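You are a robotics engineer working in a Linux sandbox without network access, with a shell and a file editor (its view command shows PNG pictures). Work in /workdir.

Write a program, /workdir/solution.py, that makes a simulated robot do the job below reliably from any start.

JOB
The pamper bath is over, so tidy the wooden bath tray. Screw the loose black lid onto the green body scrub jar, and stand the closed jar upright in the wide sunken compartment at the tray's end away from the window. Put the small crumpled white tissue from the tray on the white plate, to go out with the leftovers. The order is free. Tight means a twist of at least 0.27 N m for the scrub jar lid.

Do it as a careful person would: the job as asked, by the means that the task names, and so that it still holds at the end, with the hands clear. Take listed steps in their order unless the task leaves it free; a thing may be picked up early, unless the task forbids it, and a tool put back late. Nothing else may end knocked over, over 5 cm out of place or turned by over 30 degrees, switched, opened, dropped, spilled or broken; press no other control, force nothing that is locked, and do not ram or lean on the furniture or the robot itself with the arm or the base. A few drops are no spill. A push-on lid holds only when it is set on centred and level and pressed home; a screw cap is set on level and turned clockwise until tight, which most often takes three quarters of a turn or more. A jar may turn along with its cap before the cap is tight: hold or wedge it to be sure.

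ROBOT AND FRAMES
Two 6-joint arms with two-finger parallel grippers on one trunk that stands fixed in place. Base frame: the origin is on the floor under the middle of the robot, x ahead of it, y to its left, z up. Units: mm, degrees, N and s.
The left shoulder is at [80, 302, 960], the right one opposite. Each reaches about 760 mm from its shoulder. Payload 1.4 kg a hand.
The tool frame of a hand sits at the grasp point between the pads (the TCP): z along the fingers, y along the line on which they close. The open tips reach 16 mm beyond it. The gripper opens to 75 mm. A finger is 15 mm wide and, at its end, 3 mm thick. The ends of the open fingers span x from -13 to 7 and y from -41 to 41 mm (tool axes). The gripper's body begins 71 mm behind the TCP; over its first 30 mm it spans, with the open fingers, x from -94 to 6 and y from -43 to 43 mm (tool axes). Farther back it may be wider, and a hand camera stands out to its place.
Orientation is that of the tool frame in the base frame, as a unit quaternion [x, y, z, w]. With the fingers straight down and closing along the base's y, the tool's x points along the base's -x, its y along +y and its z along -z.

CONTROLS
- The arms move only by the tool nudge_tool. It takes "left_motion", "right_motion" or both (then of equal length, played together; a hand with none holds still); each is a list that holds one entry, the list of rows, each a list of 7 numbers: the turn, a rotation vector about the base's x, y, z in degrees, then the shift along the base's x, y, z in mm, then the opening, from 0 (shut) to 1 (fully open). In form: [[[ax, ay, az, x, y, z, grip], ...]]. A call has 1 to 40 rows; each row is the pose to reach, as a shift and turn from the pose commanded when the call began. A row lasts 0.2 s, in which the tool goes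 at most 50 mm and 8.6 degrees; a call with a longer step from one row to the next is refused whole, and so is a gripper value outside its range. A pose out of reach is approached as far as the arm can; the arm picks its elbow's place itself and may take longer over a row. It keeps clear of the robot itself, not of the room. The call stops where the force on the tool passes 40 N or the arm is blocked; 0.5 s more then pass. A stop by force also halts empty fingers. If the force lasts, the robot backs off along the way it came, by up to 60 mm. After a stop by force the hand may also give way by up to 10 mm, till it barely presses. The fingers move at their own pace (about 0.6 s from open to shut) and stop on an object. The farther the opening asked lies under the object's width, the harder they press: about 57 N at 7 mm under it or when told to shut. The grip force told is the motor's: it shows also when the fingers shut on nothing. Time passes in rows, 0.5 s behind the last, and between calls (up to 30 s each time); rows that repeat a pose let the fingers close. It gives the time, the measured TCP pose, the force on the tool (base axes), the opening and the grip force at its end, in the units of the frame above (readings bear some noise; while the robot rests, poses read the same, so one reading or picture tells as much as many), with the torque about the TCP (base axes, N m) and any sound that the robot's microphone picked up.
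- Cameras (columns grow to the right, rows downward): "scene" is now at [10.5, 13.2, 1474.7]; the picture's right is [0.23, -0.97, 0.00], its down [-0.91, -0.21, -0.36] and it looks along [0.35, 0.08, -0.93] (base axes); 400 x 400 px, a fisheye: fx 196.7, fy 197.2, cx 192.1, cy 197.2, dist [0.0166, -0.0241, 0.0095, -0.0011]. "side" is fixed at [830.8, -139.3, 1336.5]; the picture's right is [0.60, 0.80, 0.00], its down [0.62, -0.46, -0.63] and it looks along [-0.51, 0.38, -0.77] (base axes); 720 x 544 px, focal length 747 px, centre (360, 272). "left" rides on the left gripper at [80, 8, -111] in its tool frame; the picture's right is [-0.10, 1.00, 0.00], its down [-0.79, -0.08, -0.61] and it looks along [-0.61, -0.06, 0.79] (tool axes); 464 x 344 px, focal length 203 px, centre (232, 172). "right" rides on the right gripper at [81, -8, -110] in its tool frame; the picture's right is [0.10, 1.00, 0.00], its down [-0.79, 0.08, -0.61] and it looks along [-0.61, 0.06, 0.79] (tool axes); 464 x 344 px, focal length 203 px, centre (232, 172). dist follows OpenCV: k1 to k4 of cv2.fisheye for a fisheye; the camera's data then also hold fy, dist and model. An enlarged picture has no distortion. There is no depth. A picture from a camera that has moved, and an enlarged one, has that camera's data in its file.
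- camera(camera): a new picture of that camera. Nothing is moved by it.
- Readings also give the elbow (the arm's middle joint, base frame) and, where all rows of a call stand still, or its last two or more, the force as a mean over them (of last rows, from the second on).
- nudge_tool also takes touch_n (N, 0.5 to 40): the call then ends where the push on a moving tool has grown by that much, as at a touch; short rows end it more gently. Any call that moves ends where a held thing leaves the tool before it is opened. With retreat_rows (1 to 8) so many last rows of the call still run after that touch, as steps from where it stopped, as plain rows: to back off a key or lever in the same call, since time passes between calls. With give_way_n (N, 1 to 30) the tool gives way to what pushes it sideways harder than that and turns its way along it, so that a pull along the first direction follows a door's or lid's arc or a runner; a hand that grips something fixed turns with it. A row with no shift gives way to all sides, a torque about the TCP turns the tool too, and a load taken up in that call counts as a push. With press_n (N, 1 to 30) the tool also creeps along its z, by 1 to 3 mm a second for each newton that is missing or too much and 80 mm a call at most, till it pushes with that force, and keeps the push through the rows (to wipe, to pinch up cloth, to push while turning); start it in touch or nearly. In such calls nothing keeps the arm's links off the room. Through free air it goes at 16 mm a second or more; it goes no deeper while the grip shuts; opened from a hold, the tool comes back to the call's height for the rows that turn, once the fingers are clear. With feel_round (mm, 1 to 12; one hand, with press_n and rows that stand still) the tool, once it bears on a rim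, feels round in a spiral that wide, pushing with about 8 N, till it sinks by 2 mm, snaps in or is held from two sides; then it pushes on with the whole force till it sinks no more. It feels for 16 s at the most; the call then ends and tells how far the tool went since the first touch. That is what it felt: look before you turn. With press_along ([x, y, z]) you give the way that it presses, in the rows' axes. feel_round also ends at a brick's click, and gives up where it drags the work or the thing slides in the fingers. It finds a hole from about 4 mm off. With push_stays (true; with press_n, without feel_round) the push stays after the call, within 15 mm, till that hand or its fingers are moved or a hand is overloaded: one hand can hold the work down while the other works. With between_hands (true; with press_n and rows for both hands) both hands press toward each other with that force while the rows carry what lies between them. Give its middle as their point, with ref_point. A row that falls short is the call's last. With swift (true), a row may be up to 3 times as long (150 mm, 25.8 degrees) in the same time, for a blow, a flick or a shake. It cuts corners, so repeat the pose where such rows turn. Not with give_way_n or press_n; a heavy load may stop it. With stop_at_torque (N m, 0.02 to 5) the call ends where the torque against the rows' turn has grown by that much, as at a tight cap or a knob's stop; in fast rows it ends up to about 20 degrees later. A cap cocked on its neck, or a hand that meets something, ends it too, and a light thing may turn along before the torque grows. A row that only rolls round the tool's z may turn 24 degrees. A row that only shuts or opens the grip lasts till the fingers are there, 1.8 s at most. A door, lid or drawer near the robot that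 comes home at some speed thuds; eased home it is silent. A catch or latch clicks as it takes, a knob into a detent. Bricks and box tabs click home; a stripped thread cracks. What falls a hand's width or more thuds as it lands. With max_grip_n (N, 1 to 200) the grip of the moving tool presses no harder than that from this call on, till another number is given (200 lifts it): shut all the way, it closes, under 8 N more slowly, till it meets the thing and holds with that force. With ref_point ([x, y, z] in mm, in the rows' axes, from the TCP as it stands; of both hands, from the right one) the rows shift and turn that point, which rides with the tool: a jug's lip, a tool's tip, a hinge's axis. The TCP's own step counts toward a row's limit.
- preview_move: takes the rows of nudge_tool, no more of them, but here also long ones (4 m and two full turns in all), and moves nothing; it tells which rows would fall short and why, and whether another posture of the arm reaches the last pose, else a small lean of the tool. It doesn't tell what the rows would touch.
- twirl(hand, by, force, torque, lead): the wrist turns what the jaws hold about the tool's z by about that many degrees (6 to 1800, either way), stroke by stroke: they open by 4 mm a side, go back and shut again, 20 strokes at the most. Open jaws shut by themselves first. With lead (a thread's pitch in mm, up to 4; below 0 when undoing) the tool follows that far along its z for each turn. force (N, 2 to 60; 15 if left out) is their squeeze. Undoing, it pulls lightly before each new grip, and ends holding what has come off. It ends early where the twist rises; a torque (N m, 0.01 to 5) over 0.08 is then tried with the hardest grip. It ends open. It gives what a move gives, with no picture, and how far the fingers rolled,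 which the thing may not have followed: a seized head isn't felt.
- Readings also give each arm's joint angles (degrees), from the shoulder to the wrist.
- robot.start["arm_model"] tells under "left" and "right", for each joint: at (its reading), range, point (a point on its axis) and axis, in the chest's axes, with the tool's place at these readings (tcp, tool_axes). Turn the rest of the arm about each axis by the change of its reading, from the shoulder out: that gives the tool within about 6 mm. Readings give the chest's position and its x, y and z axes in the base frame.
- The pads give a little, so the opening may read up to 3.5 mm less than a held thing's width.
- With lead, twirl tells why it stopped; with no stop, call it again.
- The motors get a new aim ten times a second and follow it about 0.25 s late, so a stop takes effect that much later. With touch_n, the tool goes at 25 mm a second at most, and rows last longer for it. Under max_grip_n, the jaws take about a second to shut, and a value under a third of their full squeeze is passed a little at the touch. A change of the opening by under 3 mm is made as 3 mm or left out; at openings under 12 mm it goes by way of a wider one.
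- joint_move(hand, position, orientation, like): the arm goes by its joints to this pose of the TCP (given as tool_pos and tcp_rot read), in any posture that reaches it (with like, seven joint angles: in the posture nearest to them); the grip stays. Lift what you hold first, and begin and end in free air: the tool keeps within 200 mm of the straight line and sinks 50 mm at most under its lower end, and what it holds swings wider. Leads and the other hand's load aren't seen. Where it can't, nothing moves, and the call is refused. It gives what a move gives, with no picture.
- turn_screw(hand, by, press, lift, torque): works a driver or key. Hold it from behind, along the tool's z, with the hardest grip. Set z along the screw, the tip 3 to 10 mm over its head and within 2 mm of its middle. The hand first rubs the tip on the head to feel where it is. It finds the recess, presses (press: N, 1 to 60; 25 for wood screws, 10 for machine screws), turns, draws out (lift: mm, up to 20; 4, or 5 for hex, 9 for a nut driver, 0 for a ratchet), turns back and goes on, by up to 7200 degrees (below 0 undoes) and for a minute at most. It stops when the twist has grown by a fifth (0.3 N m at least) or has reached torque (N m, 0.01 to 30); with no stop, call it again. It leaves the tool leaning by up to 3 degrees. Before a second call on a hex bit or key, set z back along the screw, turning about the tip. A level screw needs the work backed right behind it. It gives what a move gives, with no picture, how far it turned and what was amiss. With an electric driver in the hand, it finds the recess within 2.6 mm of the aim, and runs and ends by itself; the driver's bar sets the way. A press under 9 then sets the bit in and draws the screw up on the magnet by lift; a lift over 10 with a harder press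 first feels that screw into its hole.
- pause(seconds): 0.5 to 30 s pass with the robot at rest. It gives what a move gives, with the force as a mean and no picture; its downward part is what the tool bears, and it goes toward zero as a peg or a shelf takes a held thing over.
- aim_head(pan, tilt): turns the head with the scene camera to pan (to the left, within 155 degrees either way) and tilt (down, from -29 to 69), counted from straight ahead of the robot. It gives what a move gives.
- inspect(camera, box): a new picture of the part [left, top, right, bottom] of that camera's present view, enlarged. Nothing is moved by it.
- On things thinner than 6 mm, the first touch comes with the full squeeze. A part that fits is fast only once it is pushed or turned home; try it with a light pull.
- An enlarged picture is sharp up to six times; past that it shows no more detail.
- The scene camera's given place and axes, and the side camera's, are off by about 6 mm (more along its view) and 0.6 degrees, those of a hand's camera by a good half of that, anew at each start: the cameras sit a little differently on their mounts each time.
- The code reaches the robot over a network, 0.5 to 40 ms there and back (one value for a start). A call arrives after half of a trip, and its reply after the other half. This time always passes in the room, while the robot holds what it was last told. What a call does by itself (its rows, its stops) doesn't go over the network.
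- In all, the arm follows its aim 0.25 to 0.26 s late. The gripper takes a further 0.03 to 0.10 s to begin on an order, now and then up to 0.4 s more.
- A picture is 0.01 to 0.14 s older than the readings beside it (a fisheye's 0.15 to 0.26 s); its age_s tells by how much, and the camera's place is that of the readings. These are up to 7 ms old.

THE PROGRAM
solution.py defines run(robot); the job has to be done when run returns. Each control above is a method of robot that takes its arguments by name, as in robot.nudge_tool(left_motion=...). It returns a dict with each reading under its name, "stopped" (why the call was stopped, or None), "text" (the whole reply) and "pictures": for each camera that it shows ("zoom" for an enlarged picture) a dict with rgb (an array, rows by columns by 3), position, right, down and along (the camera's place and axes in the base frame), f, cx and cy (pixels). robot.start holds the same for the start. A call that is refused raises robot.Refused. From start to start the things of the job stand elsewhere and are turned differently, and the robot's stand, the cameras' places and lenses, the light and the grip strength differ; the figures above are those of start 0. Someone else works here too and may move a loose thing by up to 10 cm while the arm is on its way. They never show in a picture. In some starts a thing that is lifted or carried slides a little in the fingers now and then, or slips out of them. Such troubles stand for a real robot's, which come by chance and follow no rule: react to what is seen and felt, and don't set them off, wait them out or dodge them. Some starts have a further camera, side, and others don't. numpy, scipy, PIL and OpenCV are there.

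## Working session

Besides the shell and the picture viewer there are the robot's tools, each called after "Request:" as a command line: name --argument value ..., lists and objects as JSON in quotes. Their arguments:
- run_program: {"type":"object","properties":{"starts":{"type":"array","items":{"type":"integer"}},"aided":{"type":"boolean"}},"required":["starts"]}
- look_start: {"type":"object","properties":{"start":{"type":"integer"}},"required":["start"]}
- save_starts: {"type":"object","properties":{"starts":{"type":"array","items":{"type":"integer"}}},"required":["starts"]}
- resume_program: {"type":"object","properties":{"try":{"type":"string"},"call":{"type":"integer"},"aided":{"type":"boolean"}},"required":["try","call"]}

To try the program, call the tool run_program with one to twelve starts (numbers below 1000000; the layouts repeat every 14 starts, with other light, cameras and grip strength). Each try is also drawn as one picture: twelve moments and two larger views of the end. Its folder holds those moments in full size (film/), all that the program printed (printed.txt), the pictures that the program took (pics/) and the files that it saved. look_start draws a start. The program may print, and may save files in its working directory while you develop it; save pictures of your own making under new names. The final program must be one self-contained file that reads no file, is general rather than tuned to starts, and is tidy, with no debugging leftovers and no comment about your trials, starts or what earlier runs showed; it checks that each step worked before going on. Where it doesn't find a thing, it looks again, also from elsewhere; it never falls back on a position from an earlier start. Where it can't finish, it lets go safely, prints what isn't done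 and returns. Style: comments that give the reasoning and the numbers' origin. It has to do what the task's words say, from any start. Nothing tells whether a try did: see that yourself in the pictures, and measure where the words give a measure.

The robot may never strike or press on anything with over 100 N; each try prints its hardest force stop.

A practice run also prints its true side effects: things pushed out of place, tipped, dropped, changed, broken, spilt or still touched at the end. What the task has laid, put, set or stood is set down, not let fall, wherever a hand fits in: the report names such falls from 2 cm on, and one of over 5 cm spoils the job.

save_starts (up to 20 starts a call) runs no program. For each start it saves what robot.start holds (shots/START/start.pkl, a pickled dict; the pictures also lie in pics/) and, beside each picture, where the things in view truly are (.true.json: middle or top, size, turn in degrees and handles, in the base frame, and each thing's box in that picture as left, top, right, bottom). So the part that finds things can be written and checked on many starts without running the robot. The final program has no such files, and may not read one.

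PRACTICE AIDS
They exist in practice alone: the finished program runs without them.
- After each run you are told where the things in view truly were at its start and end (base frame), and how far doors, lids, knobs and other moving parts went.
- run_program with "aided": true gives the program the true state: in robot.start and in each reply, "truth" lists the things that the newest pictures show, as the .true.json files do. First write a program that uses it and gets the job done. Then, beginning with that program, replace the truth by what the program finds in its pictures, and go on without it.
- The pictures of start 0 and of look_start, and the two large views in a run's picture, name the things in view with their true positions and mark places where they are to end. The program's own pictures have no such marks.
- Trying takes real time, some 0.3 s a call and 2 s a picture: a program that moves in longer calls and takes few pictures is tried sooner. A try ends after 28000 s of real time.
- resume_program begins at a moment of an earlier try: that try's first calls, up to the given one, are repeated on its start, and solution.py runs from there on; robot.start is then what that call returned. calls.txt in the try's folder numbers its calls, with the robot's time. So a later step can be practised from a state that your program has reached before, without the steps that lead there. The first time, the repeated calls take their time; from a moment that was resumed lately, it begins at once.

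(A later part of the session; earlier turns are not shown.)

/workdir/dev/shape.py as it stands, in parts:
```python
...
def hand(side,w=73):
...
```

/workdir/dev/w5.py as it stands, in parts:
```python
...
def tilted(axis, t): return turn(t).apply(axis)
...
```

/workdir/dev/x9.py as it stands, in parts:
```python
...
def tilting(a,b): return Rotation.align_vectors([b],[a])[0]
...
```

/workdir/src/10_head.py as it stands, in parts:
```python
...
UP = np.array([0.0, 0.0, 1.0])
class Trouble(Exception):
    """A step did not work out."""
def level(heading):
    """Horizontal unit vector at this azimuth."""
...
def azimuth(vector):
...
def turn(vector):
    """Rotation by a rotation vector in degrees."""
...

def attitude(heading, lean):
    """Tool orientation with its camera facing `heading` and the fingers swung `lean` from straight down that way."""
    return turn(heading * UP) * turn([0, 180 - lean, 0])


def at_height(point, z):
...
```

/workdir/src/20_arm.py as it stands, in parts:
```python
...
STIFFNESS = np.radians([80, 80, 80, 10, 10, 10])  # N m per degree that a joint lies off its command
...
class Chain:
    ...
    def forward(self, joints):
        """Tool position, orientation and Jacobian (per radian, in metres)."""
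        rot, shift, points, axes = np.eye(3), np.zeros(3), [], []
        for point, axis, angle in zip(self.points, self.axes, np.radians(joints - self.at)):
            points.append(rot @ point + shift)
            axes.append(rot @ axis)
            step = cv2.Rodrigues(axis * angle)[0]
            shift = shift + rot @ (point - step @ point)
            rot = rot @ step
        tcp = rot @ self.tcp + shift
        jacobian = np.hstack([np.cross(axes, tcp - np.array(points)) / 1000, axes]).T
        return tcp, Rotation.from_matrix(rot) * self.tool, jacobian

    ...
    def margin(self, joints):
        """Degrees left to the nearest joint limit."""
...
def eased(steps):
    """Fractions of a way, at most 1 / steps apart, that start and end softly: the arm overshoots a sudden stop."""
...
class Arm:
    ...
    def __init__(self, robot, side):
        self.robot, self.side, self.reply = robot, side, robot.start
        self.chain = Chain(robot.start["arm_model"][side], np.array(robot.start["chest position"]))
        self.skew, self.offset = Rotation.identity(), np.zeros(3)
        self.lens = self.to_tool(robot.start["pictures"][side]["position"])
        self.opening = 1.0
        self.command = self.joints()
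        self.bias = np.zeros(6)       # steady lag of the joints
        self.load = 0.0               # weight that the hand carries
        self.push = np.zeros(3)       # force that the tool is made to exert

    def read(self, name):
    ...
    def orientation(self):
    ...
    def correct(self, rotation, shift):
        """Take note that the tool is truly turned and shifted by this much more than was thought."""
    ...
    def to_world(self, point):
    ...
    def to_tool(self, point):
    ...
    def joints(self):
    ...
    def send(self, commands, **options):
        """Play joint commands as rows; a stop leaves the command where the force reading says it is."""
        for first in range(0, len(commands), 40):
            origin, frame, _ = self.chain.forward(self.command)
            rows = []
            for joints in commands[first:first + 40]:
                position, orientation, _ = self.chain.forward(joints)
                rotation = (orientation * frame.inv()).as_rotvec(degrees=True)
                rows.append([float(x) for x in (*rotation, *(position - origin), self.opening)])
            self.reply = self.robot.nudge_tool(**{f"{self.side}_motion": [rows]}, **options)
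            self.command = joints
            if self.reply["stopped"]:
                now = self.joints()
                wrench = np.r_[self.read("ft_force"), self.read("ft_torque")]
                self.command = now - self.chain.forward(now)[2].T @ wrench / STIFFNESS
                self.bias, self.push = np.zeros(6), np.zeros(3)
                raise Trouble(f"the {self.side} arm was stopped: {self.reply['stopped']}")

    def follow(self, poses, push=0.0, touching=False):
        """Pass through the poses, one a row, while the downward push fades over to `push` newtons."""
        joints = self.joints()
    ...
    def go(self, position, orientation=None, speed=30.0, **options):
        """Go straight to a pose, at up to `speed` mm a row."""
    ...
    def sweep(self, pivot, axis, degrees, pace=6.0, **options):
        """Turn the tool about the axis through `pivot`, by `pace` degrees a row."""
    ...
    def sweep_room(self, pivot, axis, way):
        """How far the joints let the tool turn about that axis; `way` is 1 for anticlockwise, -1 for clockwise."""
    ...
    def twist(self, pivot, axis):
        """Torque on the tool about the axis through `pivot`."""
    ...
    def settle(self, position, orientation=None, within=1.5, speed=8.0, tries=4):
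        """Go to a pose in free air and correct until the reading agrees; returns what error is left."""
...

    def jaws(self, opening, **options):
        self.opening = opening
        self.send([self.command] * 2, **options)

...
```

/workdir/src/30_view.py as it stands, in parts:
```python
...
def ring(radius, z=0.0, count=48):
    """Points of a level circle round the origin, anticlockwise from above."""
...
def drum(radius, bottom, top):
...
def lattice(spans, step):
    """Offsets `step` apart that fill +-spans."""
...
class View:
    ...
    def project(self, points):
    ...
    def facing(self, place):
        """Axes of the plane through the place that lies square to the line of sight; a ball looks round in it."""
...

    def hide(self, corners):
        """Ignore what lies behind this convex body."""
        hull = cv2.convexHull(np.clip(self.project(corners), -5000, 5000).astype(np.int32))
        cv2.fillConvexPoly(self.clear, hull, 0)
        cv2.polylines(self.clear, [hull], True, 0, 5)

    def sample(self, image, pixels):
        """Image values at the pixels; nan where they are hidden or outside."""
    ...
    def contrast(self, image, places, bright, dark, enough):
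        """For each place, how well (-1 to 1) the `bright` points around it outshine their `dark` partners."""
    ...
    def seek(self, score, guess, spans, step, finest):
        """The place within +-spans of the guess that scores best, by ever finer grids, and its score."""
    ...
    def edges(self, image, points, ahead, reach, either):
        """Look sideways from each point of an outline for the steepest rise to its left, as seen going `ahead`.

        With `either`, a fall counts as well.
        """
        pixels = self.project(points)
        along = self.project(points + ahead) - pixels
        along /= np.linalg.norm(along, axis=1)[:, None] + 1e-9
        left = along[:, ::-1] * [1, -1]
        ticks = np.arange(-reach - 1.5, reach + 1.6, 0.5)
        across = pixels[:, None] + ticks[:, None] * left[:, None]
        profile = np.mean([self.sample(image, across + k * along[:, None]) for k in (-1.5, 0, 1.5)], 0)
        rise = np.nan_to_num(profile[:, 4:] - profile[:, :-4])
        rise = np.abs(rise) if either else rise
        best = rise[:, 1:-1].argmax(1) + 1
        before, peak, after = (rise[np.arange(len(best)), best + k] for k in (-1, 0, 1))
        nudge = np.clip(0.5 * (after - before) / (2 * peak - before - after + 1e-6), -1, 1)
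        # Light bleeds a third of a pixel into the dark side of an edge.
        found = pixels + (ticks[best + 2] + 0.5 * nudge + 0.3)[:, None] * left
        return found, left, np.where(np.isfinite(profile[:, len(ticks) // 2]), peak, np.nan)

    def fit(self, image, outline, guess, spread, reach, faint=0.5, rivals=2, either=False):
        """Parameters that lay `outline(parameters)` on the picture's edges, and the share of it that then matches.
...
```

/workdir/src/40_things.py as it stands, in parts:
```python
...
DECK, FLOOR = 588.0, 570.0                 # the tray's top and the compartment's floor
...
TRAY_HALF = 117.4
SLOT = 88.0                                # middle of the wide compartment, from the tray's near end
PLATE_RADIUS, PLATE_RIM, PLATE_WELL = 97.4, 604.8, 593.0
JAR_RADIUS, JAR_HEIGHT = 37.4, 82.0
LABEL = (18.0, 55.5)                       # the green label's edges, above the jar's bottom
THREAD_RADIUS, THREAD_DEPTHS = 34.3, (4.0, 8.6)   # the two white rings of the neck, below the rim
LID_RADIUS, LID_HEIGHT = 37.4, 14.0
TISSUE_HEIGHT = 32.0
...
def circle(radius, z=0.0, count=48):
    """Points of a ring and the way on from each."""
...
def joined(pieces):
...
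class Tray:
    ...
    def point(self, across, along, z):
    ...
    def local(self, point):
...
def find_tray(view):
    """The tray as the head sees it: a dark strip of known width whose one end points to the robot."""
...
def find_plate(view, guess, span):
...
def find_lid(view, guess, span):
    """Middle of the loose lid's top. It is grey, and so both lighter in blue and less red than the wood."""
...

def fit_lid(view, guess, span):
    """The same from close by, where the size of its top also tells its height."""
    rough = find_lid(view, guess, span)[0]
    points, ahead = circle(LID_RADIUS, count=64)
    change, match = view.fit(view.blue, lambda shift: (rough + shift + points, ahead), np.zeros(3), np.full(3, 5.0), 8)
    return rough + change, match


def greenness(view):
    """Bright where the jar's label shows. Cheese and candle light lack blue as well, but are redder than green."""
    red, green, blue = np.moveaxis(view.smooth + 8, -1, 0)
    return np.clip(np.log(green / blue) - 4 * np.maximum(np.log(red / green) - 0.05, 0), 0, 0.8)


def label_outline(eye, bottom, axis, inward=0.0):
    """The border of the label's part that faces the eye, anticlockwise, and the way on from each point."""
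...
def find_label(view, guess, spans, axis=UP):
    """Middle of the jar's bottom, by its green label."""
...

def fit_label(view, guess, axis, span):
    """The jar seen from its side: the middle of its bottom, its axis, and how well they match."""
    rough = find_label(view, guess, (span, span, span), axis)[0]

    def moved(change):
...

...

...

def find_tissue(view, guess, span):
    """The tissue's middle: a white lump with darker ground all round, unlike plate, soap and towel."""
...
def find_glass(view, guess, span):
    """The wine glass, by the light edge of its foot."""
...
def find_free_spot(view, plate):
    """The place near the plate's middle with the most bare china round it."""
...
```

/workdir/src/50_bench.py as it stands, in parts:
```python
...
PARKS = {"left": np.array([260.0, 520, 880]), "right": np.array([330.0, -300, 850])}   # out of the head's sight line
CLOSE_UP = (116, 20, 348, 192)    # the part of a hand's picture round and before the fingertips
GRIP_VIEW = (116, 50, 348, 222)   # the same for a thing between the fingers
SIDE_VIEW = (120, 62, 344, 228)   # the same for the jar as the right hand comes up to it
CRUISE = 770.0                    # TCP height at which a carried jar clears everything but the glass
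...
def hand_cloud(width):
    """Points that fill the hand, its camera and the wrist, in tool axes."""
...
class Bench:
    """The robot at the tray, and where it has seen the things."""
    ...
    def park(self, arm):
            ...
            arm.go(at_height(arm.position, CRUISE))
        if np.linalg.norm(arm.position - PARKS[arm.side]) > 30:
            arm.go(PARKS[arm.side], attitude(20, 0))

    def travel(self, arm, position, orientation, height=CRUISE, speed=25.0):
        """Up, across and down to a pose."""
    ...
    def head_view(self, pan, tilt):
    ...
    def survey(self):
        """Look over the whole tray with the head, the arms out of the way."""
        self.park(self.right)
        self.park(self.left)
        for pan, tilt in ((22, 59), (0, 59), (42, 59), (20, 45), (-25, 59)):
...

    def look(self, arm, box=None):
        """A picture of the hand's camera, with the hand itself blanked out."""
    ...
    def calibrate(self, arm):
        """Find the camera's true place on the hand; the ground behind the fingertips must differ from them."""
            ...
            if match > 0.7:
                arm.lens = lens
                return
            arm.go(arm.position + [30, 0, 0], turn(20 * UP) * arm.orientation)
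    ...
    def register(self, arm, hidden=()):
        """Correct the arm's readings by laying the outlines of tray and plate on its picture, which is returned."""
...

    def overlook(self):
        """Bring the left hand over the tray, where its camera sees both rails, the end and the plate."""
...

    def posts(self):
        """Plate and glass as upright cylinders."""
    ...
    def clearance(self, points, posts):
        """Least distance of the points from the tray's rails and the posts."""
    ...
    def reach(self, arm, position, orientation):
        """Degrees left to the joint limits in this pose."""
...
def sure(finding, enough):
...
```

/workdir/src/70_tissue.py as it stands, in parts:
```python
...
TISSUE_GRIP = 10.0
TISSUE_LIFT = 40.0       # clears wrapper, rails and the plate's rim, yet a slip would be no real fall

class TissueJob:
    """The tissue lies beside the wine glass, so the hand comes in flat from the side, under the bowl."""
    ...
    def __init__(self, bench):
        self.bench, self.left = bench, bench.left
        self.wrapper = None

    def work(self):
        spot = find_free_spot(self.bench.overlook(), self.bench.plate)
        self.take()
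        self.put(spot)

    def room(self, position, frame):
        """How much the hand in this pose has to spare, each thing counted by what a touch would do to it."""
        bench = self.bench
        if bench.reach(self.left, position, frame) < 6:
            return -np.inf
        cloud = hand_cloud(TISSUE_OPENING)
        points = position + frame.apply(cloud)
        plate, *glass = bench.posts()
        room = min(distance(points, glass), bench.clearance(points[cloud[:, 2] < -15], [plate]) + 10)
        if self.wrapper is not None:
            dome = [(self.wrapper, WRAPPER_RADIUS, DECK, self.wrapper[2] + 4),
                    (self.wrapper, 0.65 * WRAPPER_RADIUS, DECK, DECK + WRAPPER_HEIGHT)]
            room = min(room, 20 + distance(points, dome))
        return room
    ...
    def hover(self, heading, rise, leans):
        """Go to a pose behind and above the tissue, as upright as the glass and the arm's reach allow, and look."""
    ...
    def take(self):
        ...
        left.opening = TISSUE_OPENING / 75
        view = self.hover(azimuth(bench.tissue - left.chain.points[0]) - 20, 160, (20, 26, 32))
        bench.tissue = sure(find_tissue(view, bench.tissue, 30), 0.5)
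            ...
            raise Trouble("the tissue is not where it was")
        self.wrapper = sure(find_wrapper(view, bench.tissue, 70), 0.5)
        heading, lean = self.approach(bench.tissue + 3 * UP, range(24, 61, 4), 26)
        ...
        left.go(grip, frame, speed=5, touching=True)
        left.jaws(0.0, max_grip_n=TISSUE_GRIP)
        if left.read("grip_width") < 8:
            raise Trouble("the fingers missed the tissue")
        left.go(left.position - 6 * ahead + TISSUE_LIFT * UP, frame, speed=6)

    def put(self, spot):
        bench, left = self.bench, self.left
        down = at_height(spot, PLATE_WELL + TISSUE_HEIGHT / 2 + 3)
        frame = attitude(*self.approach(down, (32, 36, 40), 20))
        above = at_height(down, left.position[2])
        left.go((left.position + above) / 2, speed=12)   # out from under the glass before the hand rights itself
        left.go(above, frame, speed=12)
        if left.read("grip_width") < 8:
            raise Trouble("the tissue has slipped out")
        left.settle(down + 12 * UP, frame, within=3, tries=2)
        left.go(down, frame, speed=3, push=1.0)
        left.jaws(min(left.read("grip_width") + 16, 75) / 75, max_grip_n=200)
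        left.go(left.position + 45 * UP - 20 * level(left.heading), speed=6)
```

```bash
cd /workdir && cp -r src dev/src_ctx5 && python3 - <<'E'
def sub(p, old, new, count=1):
    s=open(p).read(); assert old in s, (p, old); open(p,'w').write(s.replace(old,new,count))
def between(p, a, b, new):
    s=open(p).read(); i=s.index(a); j=s.index(b,i) if b else len(s); open(p,'w').write(s[:i]+new+s[j:])

sub('src/10_head.py','''def attitude(heading, lean):''','''def tilting(axis, onto):
    """The least rotation that takes one direction onto another."""
    return Rotation.align_vectors([onto], [axis])[0]


def angle(axis, other=UP):
    return np.degrees(np.arccos(np.clip(axis @ other, -1, 1)))


def attitude(heading, lean):''')

p='src/20_arm.py'
sub(p,'''        self.opening = 1.0
        self.command = self.joints()
''','''        self.calibrated = False
        self.opening = 1.0
        self.grip = None              # width of what the fingers hold
        self.command = self.joints()
''')
sub(p,'''        for point, axis, angle in zip(self.points, self.axes, np.radians(joints - self.at)):''','''        for point, axis, change in zip(self.points, self.axes, np.radians(joints - self.at)):''')
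sub(p,'axis * angle)[0]','axis * change)[0]')
sub(p,'''            self.command = joints
            if self.reply["stopped"]:
''','''            self.command = joints
            lost = self.grip and self.read("grip_width") < 0.5 * self.grip
            if lost:
                self.grip, self.load = None, 0.0
            if self.reply["stopped"]:
''')
sub(p,'''{self.reply['stopped']}")
''','''{self.reply['stopped']}")
            if lost:
                raise Trouble(f"the {self.side} hand has lost what it held")
''')
between(p,'    def jaws(self',None,'''    def grasp(self, least, most, thing, force=200):
        """Shut the fingers, which must stop at a width that fits the thing."""
        self.opening = 0.0
        self.send([self.command] * 2, max_grip_n=force)
        if not least < self.read("grip_width") < most:
            raise Trouble(f"the {self.side} hand missed the {thing}")
        self.grip = self.read("grip_width")

    def open(self, width=75.0):
        self.opening, self.grip = min(width / 75, 1.0), None
        self.send([self.command] * 2)

    def release(self, width=75.0):
        """Open the hand without its jumping up as the weight leaves it."""
        self.load = 0.0
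        self.go(self.position, touching=True)
        self.open(width)

    def set_down(self):
        """Lower what the hand holds in short steps until something bears it; the soft arm then pushes with some 4 N."""
        for _ in range(15):
            height = self.position[2]
            self.go(self.position - 8 * UP, speed=4, touching=True)
            if height - self.position[2] < 3:
                break

    def back_off(self, distance, speed=8.0):
        self.go(self.to_world([0, 0, -distance]), speed=speed)
''')

p='src/30_view.py'
sub(p,'''    def hide(self, corners):
        """Ignore what lies behind this convex body."""
        hull = cv2.convexHull(np.clip(self.project(corners), -5000, 5000).astype(np.int32))
        cv2.fillConvexPoly(self.clear, hull, 0)
        cv2.polylines(self.clear, [hull], True, 0, 5)
''','''    def shadow(self, corners):
        """The pixels that this convex body covers, with a small margin."""
        hull = cv2.convexHull(np.clip(self.project(corners), -5000, 5000).astype(np.int32))
        return cv2.polylines(cv2.fillConvexPoly(np.zeros_like(self.clear), hull, 1), [hull], True, 1, 5)

    def hide(self, corners):
        self.clear *= 1 - self.shadow(corners)
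''')
sub(p,'''        rise = np.abs(rise) if either else rise
''','''        signs = np.sign(rise) if either else np.ones_like(rise)
        rise = rise * signs
''')
sub(p,'''0.5 * nudge + 0.3)[:, None]''','''0.5 * nudge + 0.3 * signs[np.arange(len(best)), best])[:, None]''')

p='src/40_things.py'
between(p,'def fit_lid(','def greenness','''def fit_round(view, image, outline, place, axis, starts=(np.zeros(3),), **options):
    """Place and axis of a round thing, and how well they match; `outline(place, axis)` draws it."""
    def moved(change):
        return place + change[:3], turn(change[3:]).apply(axis)

    fits = [view.fit(image, lambda change: outline(*moved(change)), np.r_[start, 0, 0, 0], np.repeat([7, 6.0], 3), 16,
                     **options) for start in starts]
    change, match = max(fits, key=lambda pair: pair[1])
    return moved(change), match


def disc(radius, top, axis, count):
    front = np.cross([0, 1, 0], axis)
    frame = np.array([front, np.cross(axis, front), axis * np.linalg.norm(front)]) / np.linalg.norm(front)
    points, ahead = circle(radius, count=count)
    return top + points @ frame, ahead @ frame


def fit_lying_lid(view, guess, span):
    """Top and axis of the lid from close by, where its size also tells its height."""
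    return fit_round(view, view.blue, lambda top, axis: disc(LID_RADIUS, top, axis, 64), find_lid(view, guess, span)[0], UP)


def fit_raised_lid(view, guess, axis):
    """The same in the hand or on the jar, where the ground may be lighter or darker and its lower edge shows too."""
    near = (disc(1, 0, axis, 48)[0] @ (view.eye - guess)) > 1.3 * LID_RADIUS

    def outline(top, tilted):
        points, ahead = disc(LID_RADIUS - 0.5, top, tilted, 48)   # its ribs make it look a little smaller
        return joined([(points, ahead), (points[near] - LID_HEIGHT * tilted, ahead[near])])

    aside = view.facing(guess)[0]
    starts = lattice((5, 5), 5.0) @ np.array([np.cross(aside, axis), axis])
    return fit_round(view, view.blue, outline, guess, axis, starts, faint=0.3, rivals=4, either=True)


''')
between(p,'def fit_label(','def find_tissue','''def fit_label(view, guess, axis, spans):
    """The jar from close by: the middle of its bottom, its axis, and how well they match."""
    def outline(middle, tilted):
        bottom = middle - np.mean(LABEL) * tilted
        points, ahead = label_outline(view.eye, bottom, tilted)
        return bottom + points, ahead

    rough = find_label(view, guess, spans, axis)[0] + np.mean(LABEL) * axis
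    (middle, axis), match = fit_round(view, greenness(view), outline, rough, axis, faint=0.1)
    return (middle - np.mean(LABEL) * axis, axis), match


def find_jar(view, guess):
    """The same for a jar that may have been moved, or may lean on one of the tray's bars."""
    best = fit_label(view, guess, UP, (60, 60, 16))
    if best[1] < 0.7 or angle(best[0][1]) > 8:
        for heading in range(0, 360, 45):
            axis = turn(25 * level(heading)).apply(UP)
            best = max(best, fit_label(view, guess + np.mean(LABEL) * (UP - axis), axis, (48, 48, 16)),
                       key=lambda pair: pair[1])
    return best


def find_mouth(view, guess, axis, spans):
    """Middle of the open jar's mouth, by the two white thread rings that frame the darker scrub."""
    rings = tilting(UP, axis).apply(np.vstack([ring(THREAD_RADIUS, -depth) for depth in THREAD_DEPTHS]))
    scrub = tilting(UP, axis).apply(np.vstack([ring(THREAD_RADIUS - 9, -8)] * 2))

    def score(places, step):
        blur = 0.4 * step * view.f / np.linalg.norm(guess - view.eye)
        return view.contrast(cv2.GaussianBlur(view.blue, (0, 0), blur), places, rings, scrub, 6.0)

    return view.seek(score, guess, spans, 2.0, 0.25)


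''')
s=open(p).read()
s+='''

def tissue_on_plate(view, plate):
    """How plainly the tissue shows on the plate, from 1 up: it is creased, and bluer than the smooth, warm china."""
    offsets = lattice((64, 64, 0), 4.0)
    places = at_height(plate, PLATE_WELL + TISSUE_HEIGHT / 2) + offsets[np.linalg.norm(offsets, axis=1) <= 64]
    pixels = view.project(places[:, None] + lattice((9, 9, 0), 3.0))
    millimetre = view.f / np.linalg.norm(plate - view.eye)
    red, _, blue = np.moveaxis(np.log(cv2.GaussianBlur(view.rgb, (0, 0), millimetre) + 8), -1, 0)
    creases = np.abs(blue - cv2.GaussianBlur(blue, (0, 0), 3 * millimetre))
    tint, busy = (np.median(view.sample(image, pixels), axis=1) for image in (blue - red, creases))
    return np.nanmax(np.minimum((tint - np.nanpercentile(tint, 70)) / 0.12, (busy - np.nanpercentile(busy, 30)) / 0.04))
'''
open(p,'w').write(s)

p='src/50_bench.py'
between(p,'        self.park(self.right)\n        self.park(self.left)','    def look(self','''        for arm in (self.right, self.left):
            if not arm.calibrated:
                self.calibrate(arm)
            self.park(arm)
        for pan, tilt in ((22, 59), (0, 59), (42, 59), (20, 45), (-25, 59)):
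            view = self.head_view(pan, tilt)
            tray, tray_match = find_tray(view)
            plate, plate_match = find_plate(view, tray.point(0, 350, 0), 200)
            if tray_match > 0.5 and plate_match > 0.6:
                break
        else:
            raise Trouble("the tray with its plate is not in sight")
        self.tray, self.plate, self.plate_rough = tray, plate, True
        self.glass = find_glass(view, tray.point(0, 500, 0), 120)[0]
        self.jar = sure(find_label(view, tray.point(0, 200, DECK), (170, 170, 0)), 0.3)
        if self.jar is not None and tray.local(self.jar)[1] < SLOT + JAR_RADIUS:
            self.jar = find_label(view, at_height(self.jar, FLOOR), (20, 20, 0))[0]
        self.lid = self.spot_lid(view)
        self.tissue = self.spot_tissue(view)

    def spot_lid(self, view):
        if self.jar is not None:
            view.hide(self.jar + drum(JAR_RADIUS, 0, JAR_HEIGHT))   # the scrub is a grey disc too
        return sure(find_lid(view, self.tray.point(0, 200, 0), 170), 0.5)

    def spot_tissue(self, view):
        """The tissue on the wood; the plate and all round the tray have white patches of their own."""
        view.clear *= view.shadow(np.array([self.tray.point(across, along, z) for across in (-TRAY_HALF, TRAY_HALF)
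                                            for along in (150, 620) for z in (DECK, DECK + TISSUE_HEIGHT)]))
        view.hide(self.plate + ring(PLATE_RADIUS - 8))
        return sure(find_tissue(view, self.tray.point(0, 420, 0), 200), 0.55)

    def sightings(self, first, spot, stretches):
        """Places where a thing seems to be: the first one, then those that the hand sees from above the tray."""
        if first is not None:
            yield first
        for across, along in stretches:
            place = spot(self.overlook(across, along))
            if place is not None:
                yield place

''')
sub(p,'arm.lens = lens\n','arm.lens, arm.calibrated = lens, True\n')
between(p,'    def overlook(self)','    def posts','''    def overlook(self, across, along):
        """Bring the left hand over the tray, where its camera sees both rails and the plate."""
        self.travel(self.left, self.tray.point(across, along, CRUISE), attitude(self.tray.heading - 90, 12))
        return self.register(self.left)

''')
sub(p,'''        if np.linalg.norm(arm.position - PARKS[arm.side]) > 30:
''','''        arm.opening = 1.0
        if np.linalg.norm(arm.position - PARKS[arm.side]) > 30:
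''')
sub(p,'''GRIP_VIEW = (116, 50, 348, 222)   # the same for a thing between the fingers
''','''GRIP_VIEW = (116, 50, 348, 222)   # the same for the lid between the fingers
''')
E
cat > src/60_jar.py <<'E'


# ---------------------------------------------------------------- the jar

NECK_GRIP = 3.0        # TCP over the rim: the pads then lie on the neck and miss the wider body
LID_GRIP = 5.0         # TCP over the lid's top: the tips end 2 mm above its lower edge
JAR_WEIGHT = 3.0
CLOSED_HEIGHT = 85.0
HOVER = 715.0          # the fingertips then pass 15 mm above the jar, however it stands
HOOK_TIP, HOOK_DEPTH = 20.0, 6.5     # the lid's tilt while it is hooked on, and its low edge's depth under the rim
HOLD_HEADING = 68.0    # from here the right hand passes between the robot's shoulder and the tray's corner
HOLD_TILT, HOLD_LEAN = 20.0, 67.0    # together nearly square, so that the left hand can turn above the right
CARRY_HEIGHT = 610.0   # of the upright jar's bottom: it clears the bars, and the lid by 8 mm
HOLD_HEIGHT = 618.0    # of the tilted jar's bottom: it clears the bars by 10 mm
# The driving arm reads the lid's 0.27 N m plus its own friction, the holding arm reads it less its friction.
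TIGHT_DRIVING, TIGHT_HOLDING, TWIST_LIMIT = 0.6, 0.35, 0.85


class JarJob:
    """The lid is as wide as the open hand, and the light jar spins along well before the lid is tight.

    So the jar goes into the compartment first, which makes room to slide the hand onto the lid. The lid is started
    there, lifted with the jar, and tightened in the air while the right hand holds the jar from the side.
    """

    name = "closing the scrub jar and standing it in the end compartment"

    def __init__(self, bench):
        self.bench, self.left, self.right = bench, bench.left, bench.right
        self.jar_axis = self.lid_axis = UP
        self.capped = self.tight = False
        self.with_jar = False       # the left hand has the jar, not just the lid
        self.top_in_hand = None     # middle of the lid's top, or where that would be on the open jar, in tool axes
        self.axis_in_hand = None

    def work(self):
        """Look at the jar, do what it needs next, stand it in the compartment and look again."""
        self.bench.overlook(10, 190)
        for _ in range(4):
            self.see_jar()
            if self.tight and self.in_slot():
                return
            if self.capped or self.in_slot():
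                self.close_jar()
            else:
                self.take_jar()
            self.stand_jar()
        raise Trouble("the jar does not stand upright in the compartment")

    def close_jar(self):
        if self.capped:
            self.take_lid_on_jar()
        else:
            self.take_lid()
            self.put_lid()
        if self.in_slot() and not self.tight:
            self.start_thread()
        self.lift_jar()
        for _ in range(3):
            if not self.tight:
                self.swing_jar(HOLD_HEADING - 15, HOLD_TILT)
                self.hold_jar()
                self.tight = self.screw()
                self.let_go_of_jar()
        if not self.tight:
            raise Trouble("the lid does not get tight")

    def put_aside(self):
        """After a mishap: the jar goes into the compartment, a loose lid back on the tray."""
        left, right = self.left, self.right
        if right.grip and not left.grip:
            right.set_down()
        if right.position[2] < CRUISE - 10:
            self.let_go_of_jar()
        if left.grip and self.with_jar:
            self.stand_jar()
        elif left.grip:
            self.lay_lid_down()

    @property
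    def across(self):
        """Heading across the tray, which is nearly straight away from the left shoulder."""
        return self.bench.tray.heading - 90

    @property
    def slot(self):
        return self.bench.tray.point(0, SLOT, FLOOR)

    @property
    def rim(self):
        return self.bench.jar + JAR_HEIGHT * self.jar_axis

    def in_slot(self):
        """Upright on the compartment's floor, with room for the fingers to either side."""
        across, along, z = self.bench.tray.local(self.bench.jar)
        return angle(self.jar_axis) < 8 and abs(across) < 45 and abs(along - SLOT) < 18 and z < (FLOOR + DECK) / 2

    def jar_body(self):
        return self.bench.jar + tilting(UP, self.jar_axis).apply(drum(JAR_RADIUS + 3, 0, CLOSED_HEIGHT))

    def held(self):
        """Top and axis of what the left hand holds."""
        return self.left.to_world(self.top_in_hand), self.left.orientation.apply(self.axis_in_hand)

    def note_held(self, top, axis):
        self.top_in_hand = self.left.to_tool(top) * [1, 0, 1]   # the fingers centre it
        self.axis_in_hand = self.left.orientation.inv().apply(axis)

    def held_body(self, height):
        top, axis = self.held()
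        return top + tilting(UP, axis).apply(drum(LID_RADIUS + 5, -height - 2, 2))

    def upright(self, heading):
        """The hand's orientation at this heading in which what it holds is upright."""
        return tilting(attitude(heading, 0).apply(self.axis_in_hand), UP) * attitude(heading, 0)

    def resting(self, place, axis, heights, slack):
        """A thing that looks about upright at a known height is so, and the rest is the hand's own error."""
        height = min(heights, key=lambda z: abs(z - place[2]))
        if angle(axis) > slack or abs(height - place[2]) > 9:
            return place, axis
        self.left.correct(np.zeros(3), (height - place[2]) * UP)
        return at_height(place, height), UP

    def approach(self, grip, axis, leans, posts):
        """Orientation and way forward that bring the hand onto a round thing, as square to the tray as may be."""
        bench, cloud, tilt, best = self.bench, hand_cloud(75), tilting(UP, axis), (-np.inf,)
        for lean in leans:
            for swing in (0, 15, -15, 30, -30, 45, -45, 60, -60, 75, -75, 90, -90):
                frame, ahead = tilt * attitude(self.across + swing, lean), tilt.apply(level(self.across + swing))
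                if min(bench.reach(self.left, grip + way, frame) for way in (8 * ahead, 45 * UP)) > 4:
                    room = min(bench.clearance(grip + way * ahead + frame.apply(cloud), bench.posts() + posts)
                               for way in (-28, -12, 4))
                    if room > 7:
                        return frame, ahead
                    best = max(best, (room, frame, ahead), key=lambda choice: choice[0])
        if best[0] < 0:
            raise Trouble("the hand has no room to take hold")
        return best[1:]

    def see_jar(self):
        """Find from above where and how the jar stands, and whether the lid is on it."""
        bench, left = self.bench, self.left
        guesses = [bench.jar, self.slot, bench.tray.point(-45, 200, DECK), bench.tray.point(45, 200, DECK)]
        for bench.jar in (guess for guess in guesses if guess is not None):
            above = at_height(bench.jar, HOVER) - 10 * level(self.across)
            bench.travel(left, above, self.approach(above, UP, (16, 22, 28), [])[0], height=HOVER, speed=18)
            self.jar_axis = UP
            bench.register(left, [self.jar_body()])
            view = bench.look(left, JAR_VIEW)
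            pose, match = find_jar(view, bench.jar)
            if match > 0.45:
                bench.jar, self.jar_axis = self.resting(*pose, (DECK, FLOOR), 8)
                view = bench.look(left, JAR_VIEW)
                self.capped = not self.see_mouth(view, 10)
                self.tight &= self.capped
                if not self.capped or self.see_cap(view):
                    return
        bench.jar = None
        raise Trouble("the jar is not in sight")

    def see_mouth(self, view, span):
        rim = sure(find_mouth(view, self.rim, self.jar_axis, (span, span, 6)), 0.45)
        if rim is not None:
            self.bench.jar, self.jar_axis = self.resting(rim - JAR_HEIGHT * self.jar_axis, self.jar_axis, (DECK, FLOOR), 8)
        return rim is not None

    def see_cap(self, view):
        (top, _), match = fit_raised_lid(view, self.bench.jar + (CLOSED_HEIGHT + 3) * self.jar_axis, self.jar_axis)
        self.bench.lid, self.lid_axis = top, self.jar_axis
        return match > 0.3

    def see_lid(self, box, span, enough=0.55):
        pose = sure(fit_lying_lid(self.bench.look(self.left, box), self.bench.lid, span), enough)
        if pose is not None:
            self.bench.lid, self.lid_axis = self.resting(*pose, (DECK + LID_HEIGHT,), 5)
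        return pose is not None

    def see_held_lid(self):
        """Take note if the lid has slid in the fingers by more than the picture errs."""
        top, axis = self.held()
        pose = sure(fit_raised_lid(self.bench.look(self.left, GRIP_VIEW), top, axis), 0.5)
        if pose is not None and (np.linalg.norm(pose[0] - top) > 3 or angle(pose[1], axis) > 3):
            self.note_held(*pose)

    def see_held_jar(self):
        """The same for the jar, which also shows that it hangs from the lid at all."""
        bottom, axis = self.hanging()
        pose = sure(fit_label(self.bench.look(self.left, CLOSE_UP), bottom, axis, (16, 16, 12)), 0.4)
        if pose is None:
            self.with_jar, self.left.load = not self.capped, 0.0
            raise Trouble("the jar does not hang in the hand")
        if np.linalg.norm(pose[0] - bottom) > 6 or angle(pose[1], axis) > 5:
            self.note_held(pose[0] + CLOSED_HEIGHT * pose[1], pose[1])

    def take_jar(self):
        """Lift the open jar by its neck."""
        bench, left = self.bench, self.left
        frame = self.approach(self.rim + NECK_GRIP * self.jar_axis, self.jar_axis, (16, 22, 28, 8), [])[0]
        left.go(self.rim + 45 * self.jar_axis, frame, speed=15)
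        left.settle(self.rim + 24 * self.jar_axis, frame, within=3, speed=10, tries=2)
        if not self.see_mouth(bench.look(left, CLOSE_UP), 16):
            raise Trouble("the jar is not where it was")
        grip = self.rim + NECK_GRIP * self.jar_axis
        left.settle(grip + 19 * self.jar_axis, frame, within=1.2)
        left.settle(grip, frame, within=2.0, speed=5, tries=2)
        left.grasp(62, 71, "jar's neck")
        self.note_held(bench.jar + CLOSED_HEIGHT * self.jar_axis, self.jar_axis)
        self.lift_jar()

    def take_lid(self):
        """Come down behind the lid and slide on: the lid then finds its own way between the fingers."""
        bench, left = self.bench, self.left
        jar = [(bench.jar, JAR_RADIUS, FLOOR, FLOOR + JAR_HEIGHT)]
        for bench.lid in bench.sightings(bench.lid, bench.spot_lid, ((0, 190), (-30, 260))):
            frame, ahead = self.approach(bench.lid + LID_GRIP * UP, UP, (22, 26, 30, 16), jar)
            bench.travel(left, bench.lid - 28 * ahead + 70 * UP, frame, height=700)
            bench.register(left, [self.jar_body()])
            if self.see_lid(CLOSE_UP, 30):
                break
        else:
            raise Trouble("the lid is not in sight")
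        frame, ahead = self.approach(bench.lid + LID_GRIP * self.lid_axis, self.lid_axis, (22, 26, 30, 16), jar)
        left.settle(bench.lid - 28 * ahead + 26 * self.lid_axis, frame, speed=6, tries=3)
        if not self.see_lid(CLOSE_UP, 12):
            raise Trouble("the lid is not where it was")
        grip = bench.lid + LID_GRIP * self.lid_axis
        left.settle(grip - 28 * ahead, frame, speed=6, tries=3)
        left.go(grip + 2 * ahead, frame, speed=4, touching=True)
        self.with_jar = False
        left.grasp(70, 74.6, "lid")
        self.see_lid(GRIP_VIEW, 16, 0.25)   # sliding on pushes it along a little
        self.note_held(bench.lid, self.lid_axis)
        left.go(left.position + 30 * UP, frame, speed=8)

    def take_lid_on_jar(self):
        """Sliding on would tip the jar, so the fingertips first centre it from just behind its widest place."""
        bench, left = self.bench, self.left
        frame, ahead = self.approach(bench.lid + LID_GRIP * self.lid_axis, self.lid_axis, (22, 26, 30, 16), [])
        left.go(bench.lid - 28 * ahead + 45 * self.lid_axis, frame, speed=12)
        left.settle(bench.lid - 28 * ahead + 26 * self.lid_axis, frame, speed=6, tries=3)
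        if not self.see_cap(bench.look(left, CLOSE_UP)):
            raise Trouble("the jar is not where it was")
        grip = bench.lid + LID_GRIP * self.lid_axis
        left.settle(grip - 28 * ahead, frame, speed=6, tries=3)
        self.with_jar = True
        for way in (-15, 0):
            left.release()
            left.go(grip + way * ahead, frame, speed=3, touching=True)
            left.grasp(66, 74.6, "lid")
            grip += left.orientation.apply(left.to_tool(grip) * [0, -1, 0])
        self.note_held(bench.lid, self.lid_axis)
        self.see_held_lid()

    def lay_lid_down(self):
        """Put the lid on the free stretch between compartment and plate, to be taken anew."""
        bench, left = self.bench, self.left
        frame = self.upright(self.across)
        top = bench.tray.point(10, 195, DECK + LID_HEIGHT + 12)
        bench.travel(left, top - frame.apply(self.top_in_hand), frame, height=700, speed=15)
        left.set_down()
        self.leave_lid()

    def leave_lid(self):
        """Back and up at once: the gap to the round lid opens either way."""
        self.left.release()
        self.left.go(self.left.position - 14 * level(self.left.heading) + 20 * UP, speed=3)

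    def hooked(self, edge, tip):
        """The hand's pose that has the lid tipped up by `tip`, its rear lower inner edge at `edge`."""
        aside = level(self.across + 90)
        frame = turn(-tip * aside) * self.upright(self.across)
        axis = frame.apply(self.axis_in_hand)
        top = edge + THREAD_RADIUS * np.cross(aside, axis) + LID_HEIGHT * axis
        return top - frame.apply(self.top_in_hand), frame

    def put_lid(self):
        """Hook the tilted lid behind the neck, draw it forward and close it like a hinge.

        The lid fits within a millimetre, which the arm cannot hit; this way its skirt centres the jar instead.
        """
        bench, left = self.bench, self.left
        ahead = level(self.across)
        for _ in range(3):
            bench.travel(left, *self.hooked(self.rim + 20 * UP + 6 * ahead, 0), height=690, speed=15)
            self.see_held_lid()
            view = bench.register(left, [self.jar_body(), self.held_body(LID_HEIGHT)])
            view.hide(self.held_body(LID_HEIGHT))
            if not self.see_mouth(view, 20):
                raise Trouble("the jar is not where it was")
            edge = self.rim - THREAD_RADIUS * ahead - HOOK_DEPTH * UP
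            left.settle(*self.hooked(edge - 14 * ahead + 17 * UP, HOOK_TIP), within=2, tries=3)
            left.settle(*self.hooked(edge - 14 * ahead, HOOK_TIP), speed=4, within=1.5, tries=2)
            left.go(*self.hooked(edge + 8 * ahead, HOOK_TIP), speed=2, touching=True)
            left.follow([self.hooked(edge + (8 + 3 * s) * ahead, HOOK_TIP * (1 - s)) for s in eased(12)], touching=True)
            left.go(left.position - 2 * UP - 2 * ahead, speed=1.5, push=3.0)
            self.see_held_lid()
            # On the rim the lid stands its full height above it; over the neck it sinks by 8 mm.
            if self.held()[0][2] < self.rim[2] + LID_HEIGHT - 4:
                self.capped = self.with_jar = True
                return
            left.go(left.position + 20 * UP, speed=4)
        raise Trouble("the lid does not sink onto the neck")

    def start_thread(self):
        """Wind the wrist back, then screw as far as it goes; pressing down keeps the jar from turning along."""
        left, pivot = self.left, self.held()[0]
        left.sweep(pivot, UP, left.sweep_room(pivot, UP, 1), push=3.0)
        left.sweep(pivot, UP, -left.sweep_room(pivot, UP, -1), push=12.0)
        left.go(left.position, touching=True)

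    def hanging(self):
        """Bottom and axis of the jar as it hangs in the hand."""
        top, axis = self.held()
        return top - CLOSED_HEIGHT * axis, axis

    def carrying(self, bottom, heading, tilt):
        """The hand's pose that holds the jar there, its top tilted away from the right hand."""
        frame = turn(tilt * level(HOLD_HEADING + 90)) * self.upright(heading)
        return bottom + frame.apply(CLOSED_HEIGHT * self.axis_in_hand - self.top_in_hand), frame

    def lift_jar(self):
        left, (bottom, axis) = self.left, self.hanging()
        self.with_jar, left.load = True, JAR_WEIGHT
        left.go(left.position + (CARRY_HEIGHT - bottom[2] + JAR_RADIUS * np.hypot(*axis[:2])) * UP, speed=6)
        self.see_held_jar()

    def swing_jar(self, heading, tilt):
        """Bring the hanging jar above the compartment, turned and tilted."""
        left = self.left
        if abs(heading - left.heading) > 20:
            left.sweep(*self.hanging(), heading - left.heading)
        place = at_height(self.slot, HOLD_HEIGHT if tilt else CARRY_HEIGHT)
        left.settle(*self.carrying(place, heading, tilt), within=3, speed=10, tries=2)
        self.bench.register(left, [self.held_body(CLOSED_HEIGHT)])
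        self.see_held_jar()

    def beside(self, distance, rise):
        """The right hand's pose that far from the hanging jar's axis, leaning as far as its wrist allows."""
        bottom, axis = self.hanging()
        position = bottom + 22 * axis - distance * level(HOLD_HEADING) + rise * UP
        for lean in np.arange(HOLD_LEAN, 30, -1):
            if self.bench.reach(self.right, position, attitude(HOLD_HEADING, lean)) > 3:
                break
        return position, attitude(HOLD_HEADING, lean)

    def hold_jar(self):
        """Steer the right hand onto the hanging jar by its label."""
        right, (bottom, axis) = self.right, self.hanging()
        right.go(*self.beside(150, 54))
        for distance, rise, span in ((115, 10, 36), (65, 12, 12)):
            right.settle(*self.beside(distance, rise), within=2.5, speed=12, tries=3)
            pose = sure(fit_label(self.bench.look(right, SIDE_VIEW), bottom, axis, (span,) * 3), 0.3)
            if pose is None:
                raise Trouble("the right hand does not see the jar")
            swing = 0.7 * np.degrees(np.cross(pose[1], axis))
            right.correct(swing, bottom - right.position - turn(swing).apply(pose[0] - right.position))
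        right.settle(*self.beside(42, 10), within=1.5, tries=3)
        # The fingertips stop just short of the jar's widest place, which would only barely pass between them.
        right.go(*self.beside(19, 7), speed=4)
        right.grasp(66, 74, "jar")

    def screw(self):
        """Turn the lid step by step until both arms feel it tight; False if the wrist runs out first."""
        left, right = self.left, self.right
        pivot, axis = self.hanging()
        arm, frame, room = left.position - pivot, left.orientation, left.sweep_room(pivot, axis, -1)
        driving = 0.0
        for _ in range(50):
            done = -(left.orientation * frame.inv()).as_rotvec(degrees=True) @ axis % 360
            # The wrist is a spring: aiming a set angle past the lid bounds the twist that it can exert.
            aim = (done + 20) % 360 - 20 + driving / STIFFNESS[-1] + (9 if driving < 0.25 else 3)
            if aim > room:
                return False
            swing = turn(-aim * axis)
            left.go(pivot + swing.apply(arm), swing * frame, touching=True)
            right.reply = left.reply
            driving, holding = left.twist(pivot, axis), -right.twist(pivot, axis)
            if driving > TIGHT_DRIVING and holding > (TIGHT_HOLDING if driving < TWIST_LIMIT else 0.27):
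                return True
            if driving > TWIST_LIMIT:
                break
        raise Trouble("something other than the thread holds the lid back")

    def let_go_of_jar(self):
        """Unwind the left wrist first, or the jar would snap round as the right hand opens."""
        left, right = self.left, self.right
        left.go(left.position, touching=True)
        right.reply = left.reply
        right.open()
        right.go(right.position - 46 * level(HOLD_HEADING) + 5 * UP, speed=6)
        right.back_off(95, speed=25)
        left.reply = right.reply

    def stand_jar(self):
        """Lower the jar between the compartment's walls until the floor bears it."""
        bench, left = self.bench, self.left
        self.swing_jar(self.across, 0)
        standing, frame = self.carrying(self.slot, self.across, 0)
        left.settle(standing + 30 * UP, frame, within=2.5)
        left.go(standing + 4 * UP, frame, speed=5)
        left.go(standing - UP, frame, speed=2, push=JAR_WEIGHT + 1.5)
        # The walls are 23 mm high, so a jar that has caught on one stays well above the floor.
        if left.position[2] > standing[2] + 12:
            left.go(standing + 40 * UP, frame, speed=5)
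            raise Trouble("the jar does not sink to the compartment's floor")
        bench.jar = at_height(self.hanging()[0], FLOOR)
        if self.capped:
            self.leave_lid()
        else:
            left.release()
            left.go(left.position + 30 * UP, speed=8)
E
python3 - <<'E'
def sub(p, old, new, count=1):
    s=open(p).read(); assert old in s, (p, old); open(p,'w').write(s.replace(old,new,count))
def between(p, a, b, new):
    s=open(p).read(); i=s.index(a); j=s.index(b,i) if b else len(s); open(p,'w').write(s[:i]+new+s[j:])
sub('/workdir/src/50_bench.py','SIDE_VIEW =','JAR_VIEW = (94, 0, 370, 205)      # the same, wider, for a jar whose place is not sure\nSIDE_VIEW =')
p='/workdir/src/70_tissue.py'
between(p,'        self.wrapper = None\n','    def room(','''        self.wrapper = None
        self.carried = False

    def work(self):
        bench = self.bench
        bench.overlook(10, 190)
        view = bench.overlook(*PLATE_VIEW)
        if (self.carried or bench.tissue is None) and tissue_on_plate(view, bench.plate) > 1:
            return
        spot = find_free_spot(view, bench.plate) - bench.plate
        self.take()
        self.put(spot)
        if tissue_on_plate(bench.overlook(*PLATE_VIEW), bench.plate) < 1:
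            raise Trouble("the tissue does not show on the plate")

    def put_aside(self):
        if self.left.grip:
            self.left.set_down()

''')
between(p,'        view = self.hover(azimuth','        self.wrapper = sure','''        for guess in bench.sightings(bench.tissue, bench.spot_tissue, (PLATE_VIEW, (-40, 390))):
            bench.tissue = guess
            view = self.hover(azimuth(guess - left.chain.points[0]) - 20, 160, (20, 26, 32))
            bench.tissue = sure(find_tissue(view, guess, 30), 0.5)
            if bench.tissue is not None:
                break
        else:
            raise Trouble("the tissue is not in sight")
''')
between(p,'        left.jaws(0.0, max','        left.go(left.position - 6','''        left.grasp(8, 48, "tissue", TISSUE_GRIP)
        self.carried = True
''')
between(p,'    def put(self',None,'''    def put(self, spot):
        """Lay the tissue down at this offset from the plate's middle."""
        bench, left = self.bench, self.left
        for _ in range(3):
            down = at_height(bench.plate + spot, PLATE_WELL + TISSUE_HEIGHT / 2 + 3)
            frame = attitude(*self.approach(down, (32, 36, 40), 20))
            above = at_height(down, left.position[2])
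            left.go((left.position + above) / 2, speed=12)   # out from under the glass before the hand rights itself
            left.go(above, frame, speed=12)
            plate = sure(find_plate(bench.look(left), bench.plate, 110), 0.5)
            if plate is None or np.linalg.norm(plate - bench.plate) < 20:
                break
            bench.plate = plate
        left.settle(down + 12 * UP, frame, within=3, tries=2)
        left.go(down, frame, speed=3, push=1.0)
        left.open(left.read("grip_width") + 16)
        left.go(left.position + 45 * UP - 20 * level(left.heading), speed=6)
''')
sub(p,'TISSUE_LIFT = ','PLATE_VIEW = (-45, 320)   # above this place on the tray the hand sees the whole plate\nTISSUE_LIFT = ')
open('/workdir/src/80_run.py','w').write('''

# ---------------------------------------------------------------- the whole job

ATTEMPTS = 6


def tried(robot, step, *arguments):
    """Whether the step went through; if not, the reason is printed."""
    try:
        step(*arguments)
    except (Trouble, robot.Refused) as trouble:
        print(f"Trouble: {trouble}.")
        return False
    return True


def attempt(bench, job):
    bench.survey()
    job.work()


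def get_clear(arm):
    """Leave the things. Fingers that have shut on nothing stay shut until they are out, so as to push nothing over."""
    if arm.grip:
        arm.set_down()
    if arm.opening == 0 and arm.read("grip_width") > 8:
        arm.release(arm.read("grip_width") + 16)
    if arm.position[2] < CRUISE - 10:
        arm.back_off(60, speed=6)


def run(robot):
    bench = Bench(robot)
    for job in (JarJob(bench), TissueJob(bench)):
        for _ in range(ATTEMPTS):
            if tried(robot, attempt, bench, job):
                print(f"Done: {job.name}.")
                break
            # What stops the first try at putting a thing down, such as a slip, changes what the second must do.
            tried(robot, job.put_aside) or tried(robot, job.put_aside)
            for arm in (bench.right, bench.left):
                tried(robot, get_clear, arm)
        else:
            print(f"Not done: {job.name}.")
    for arm in (bench.right, bench.left):
        tried(robot, bench.park, arm)
''')
E
./build
```

```text
1485 solution.py
```

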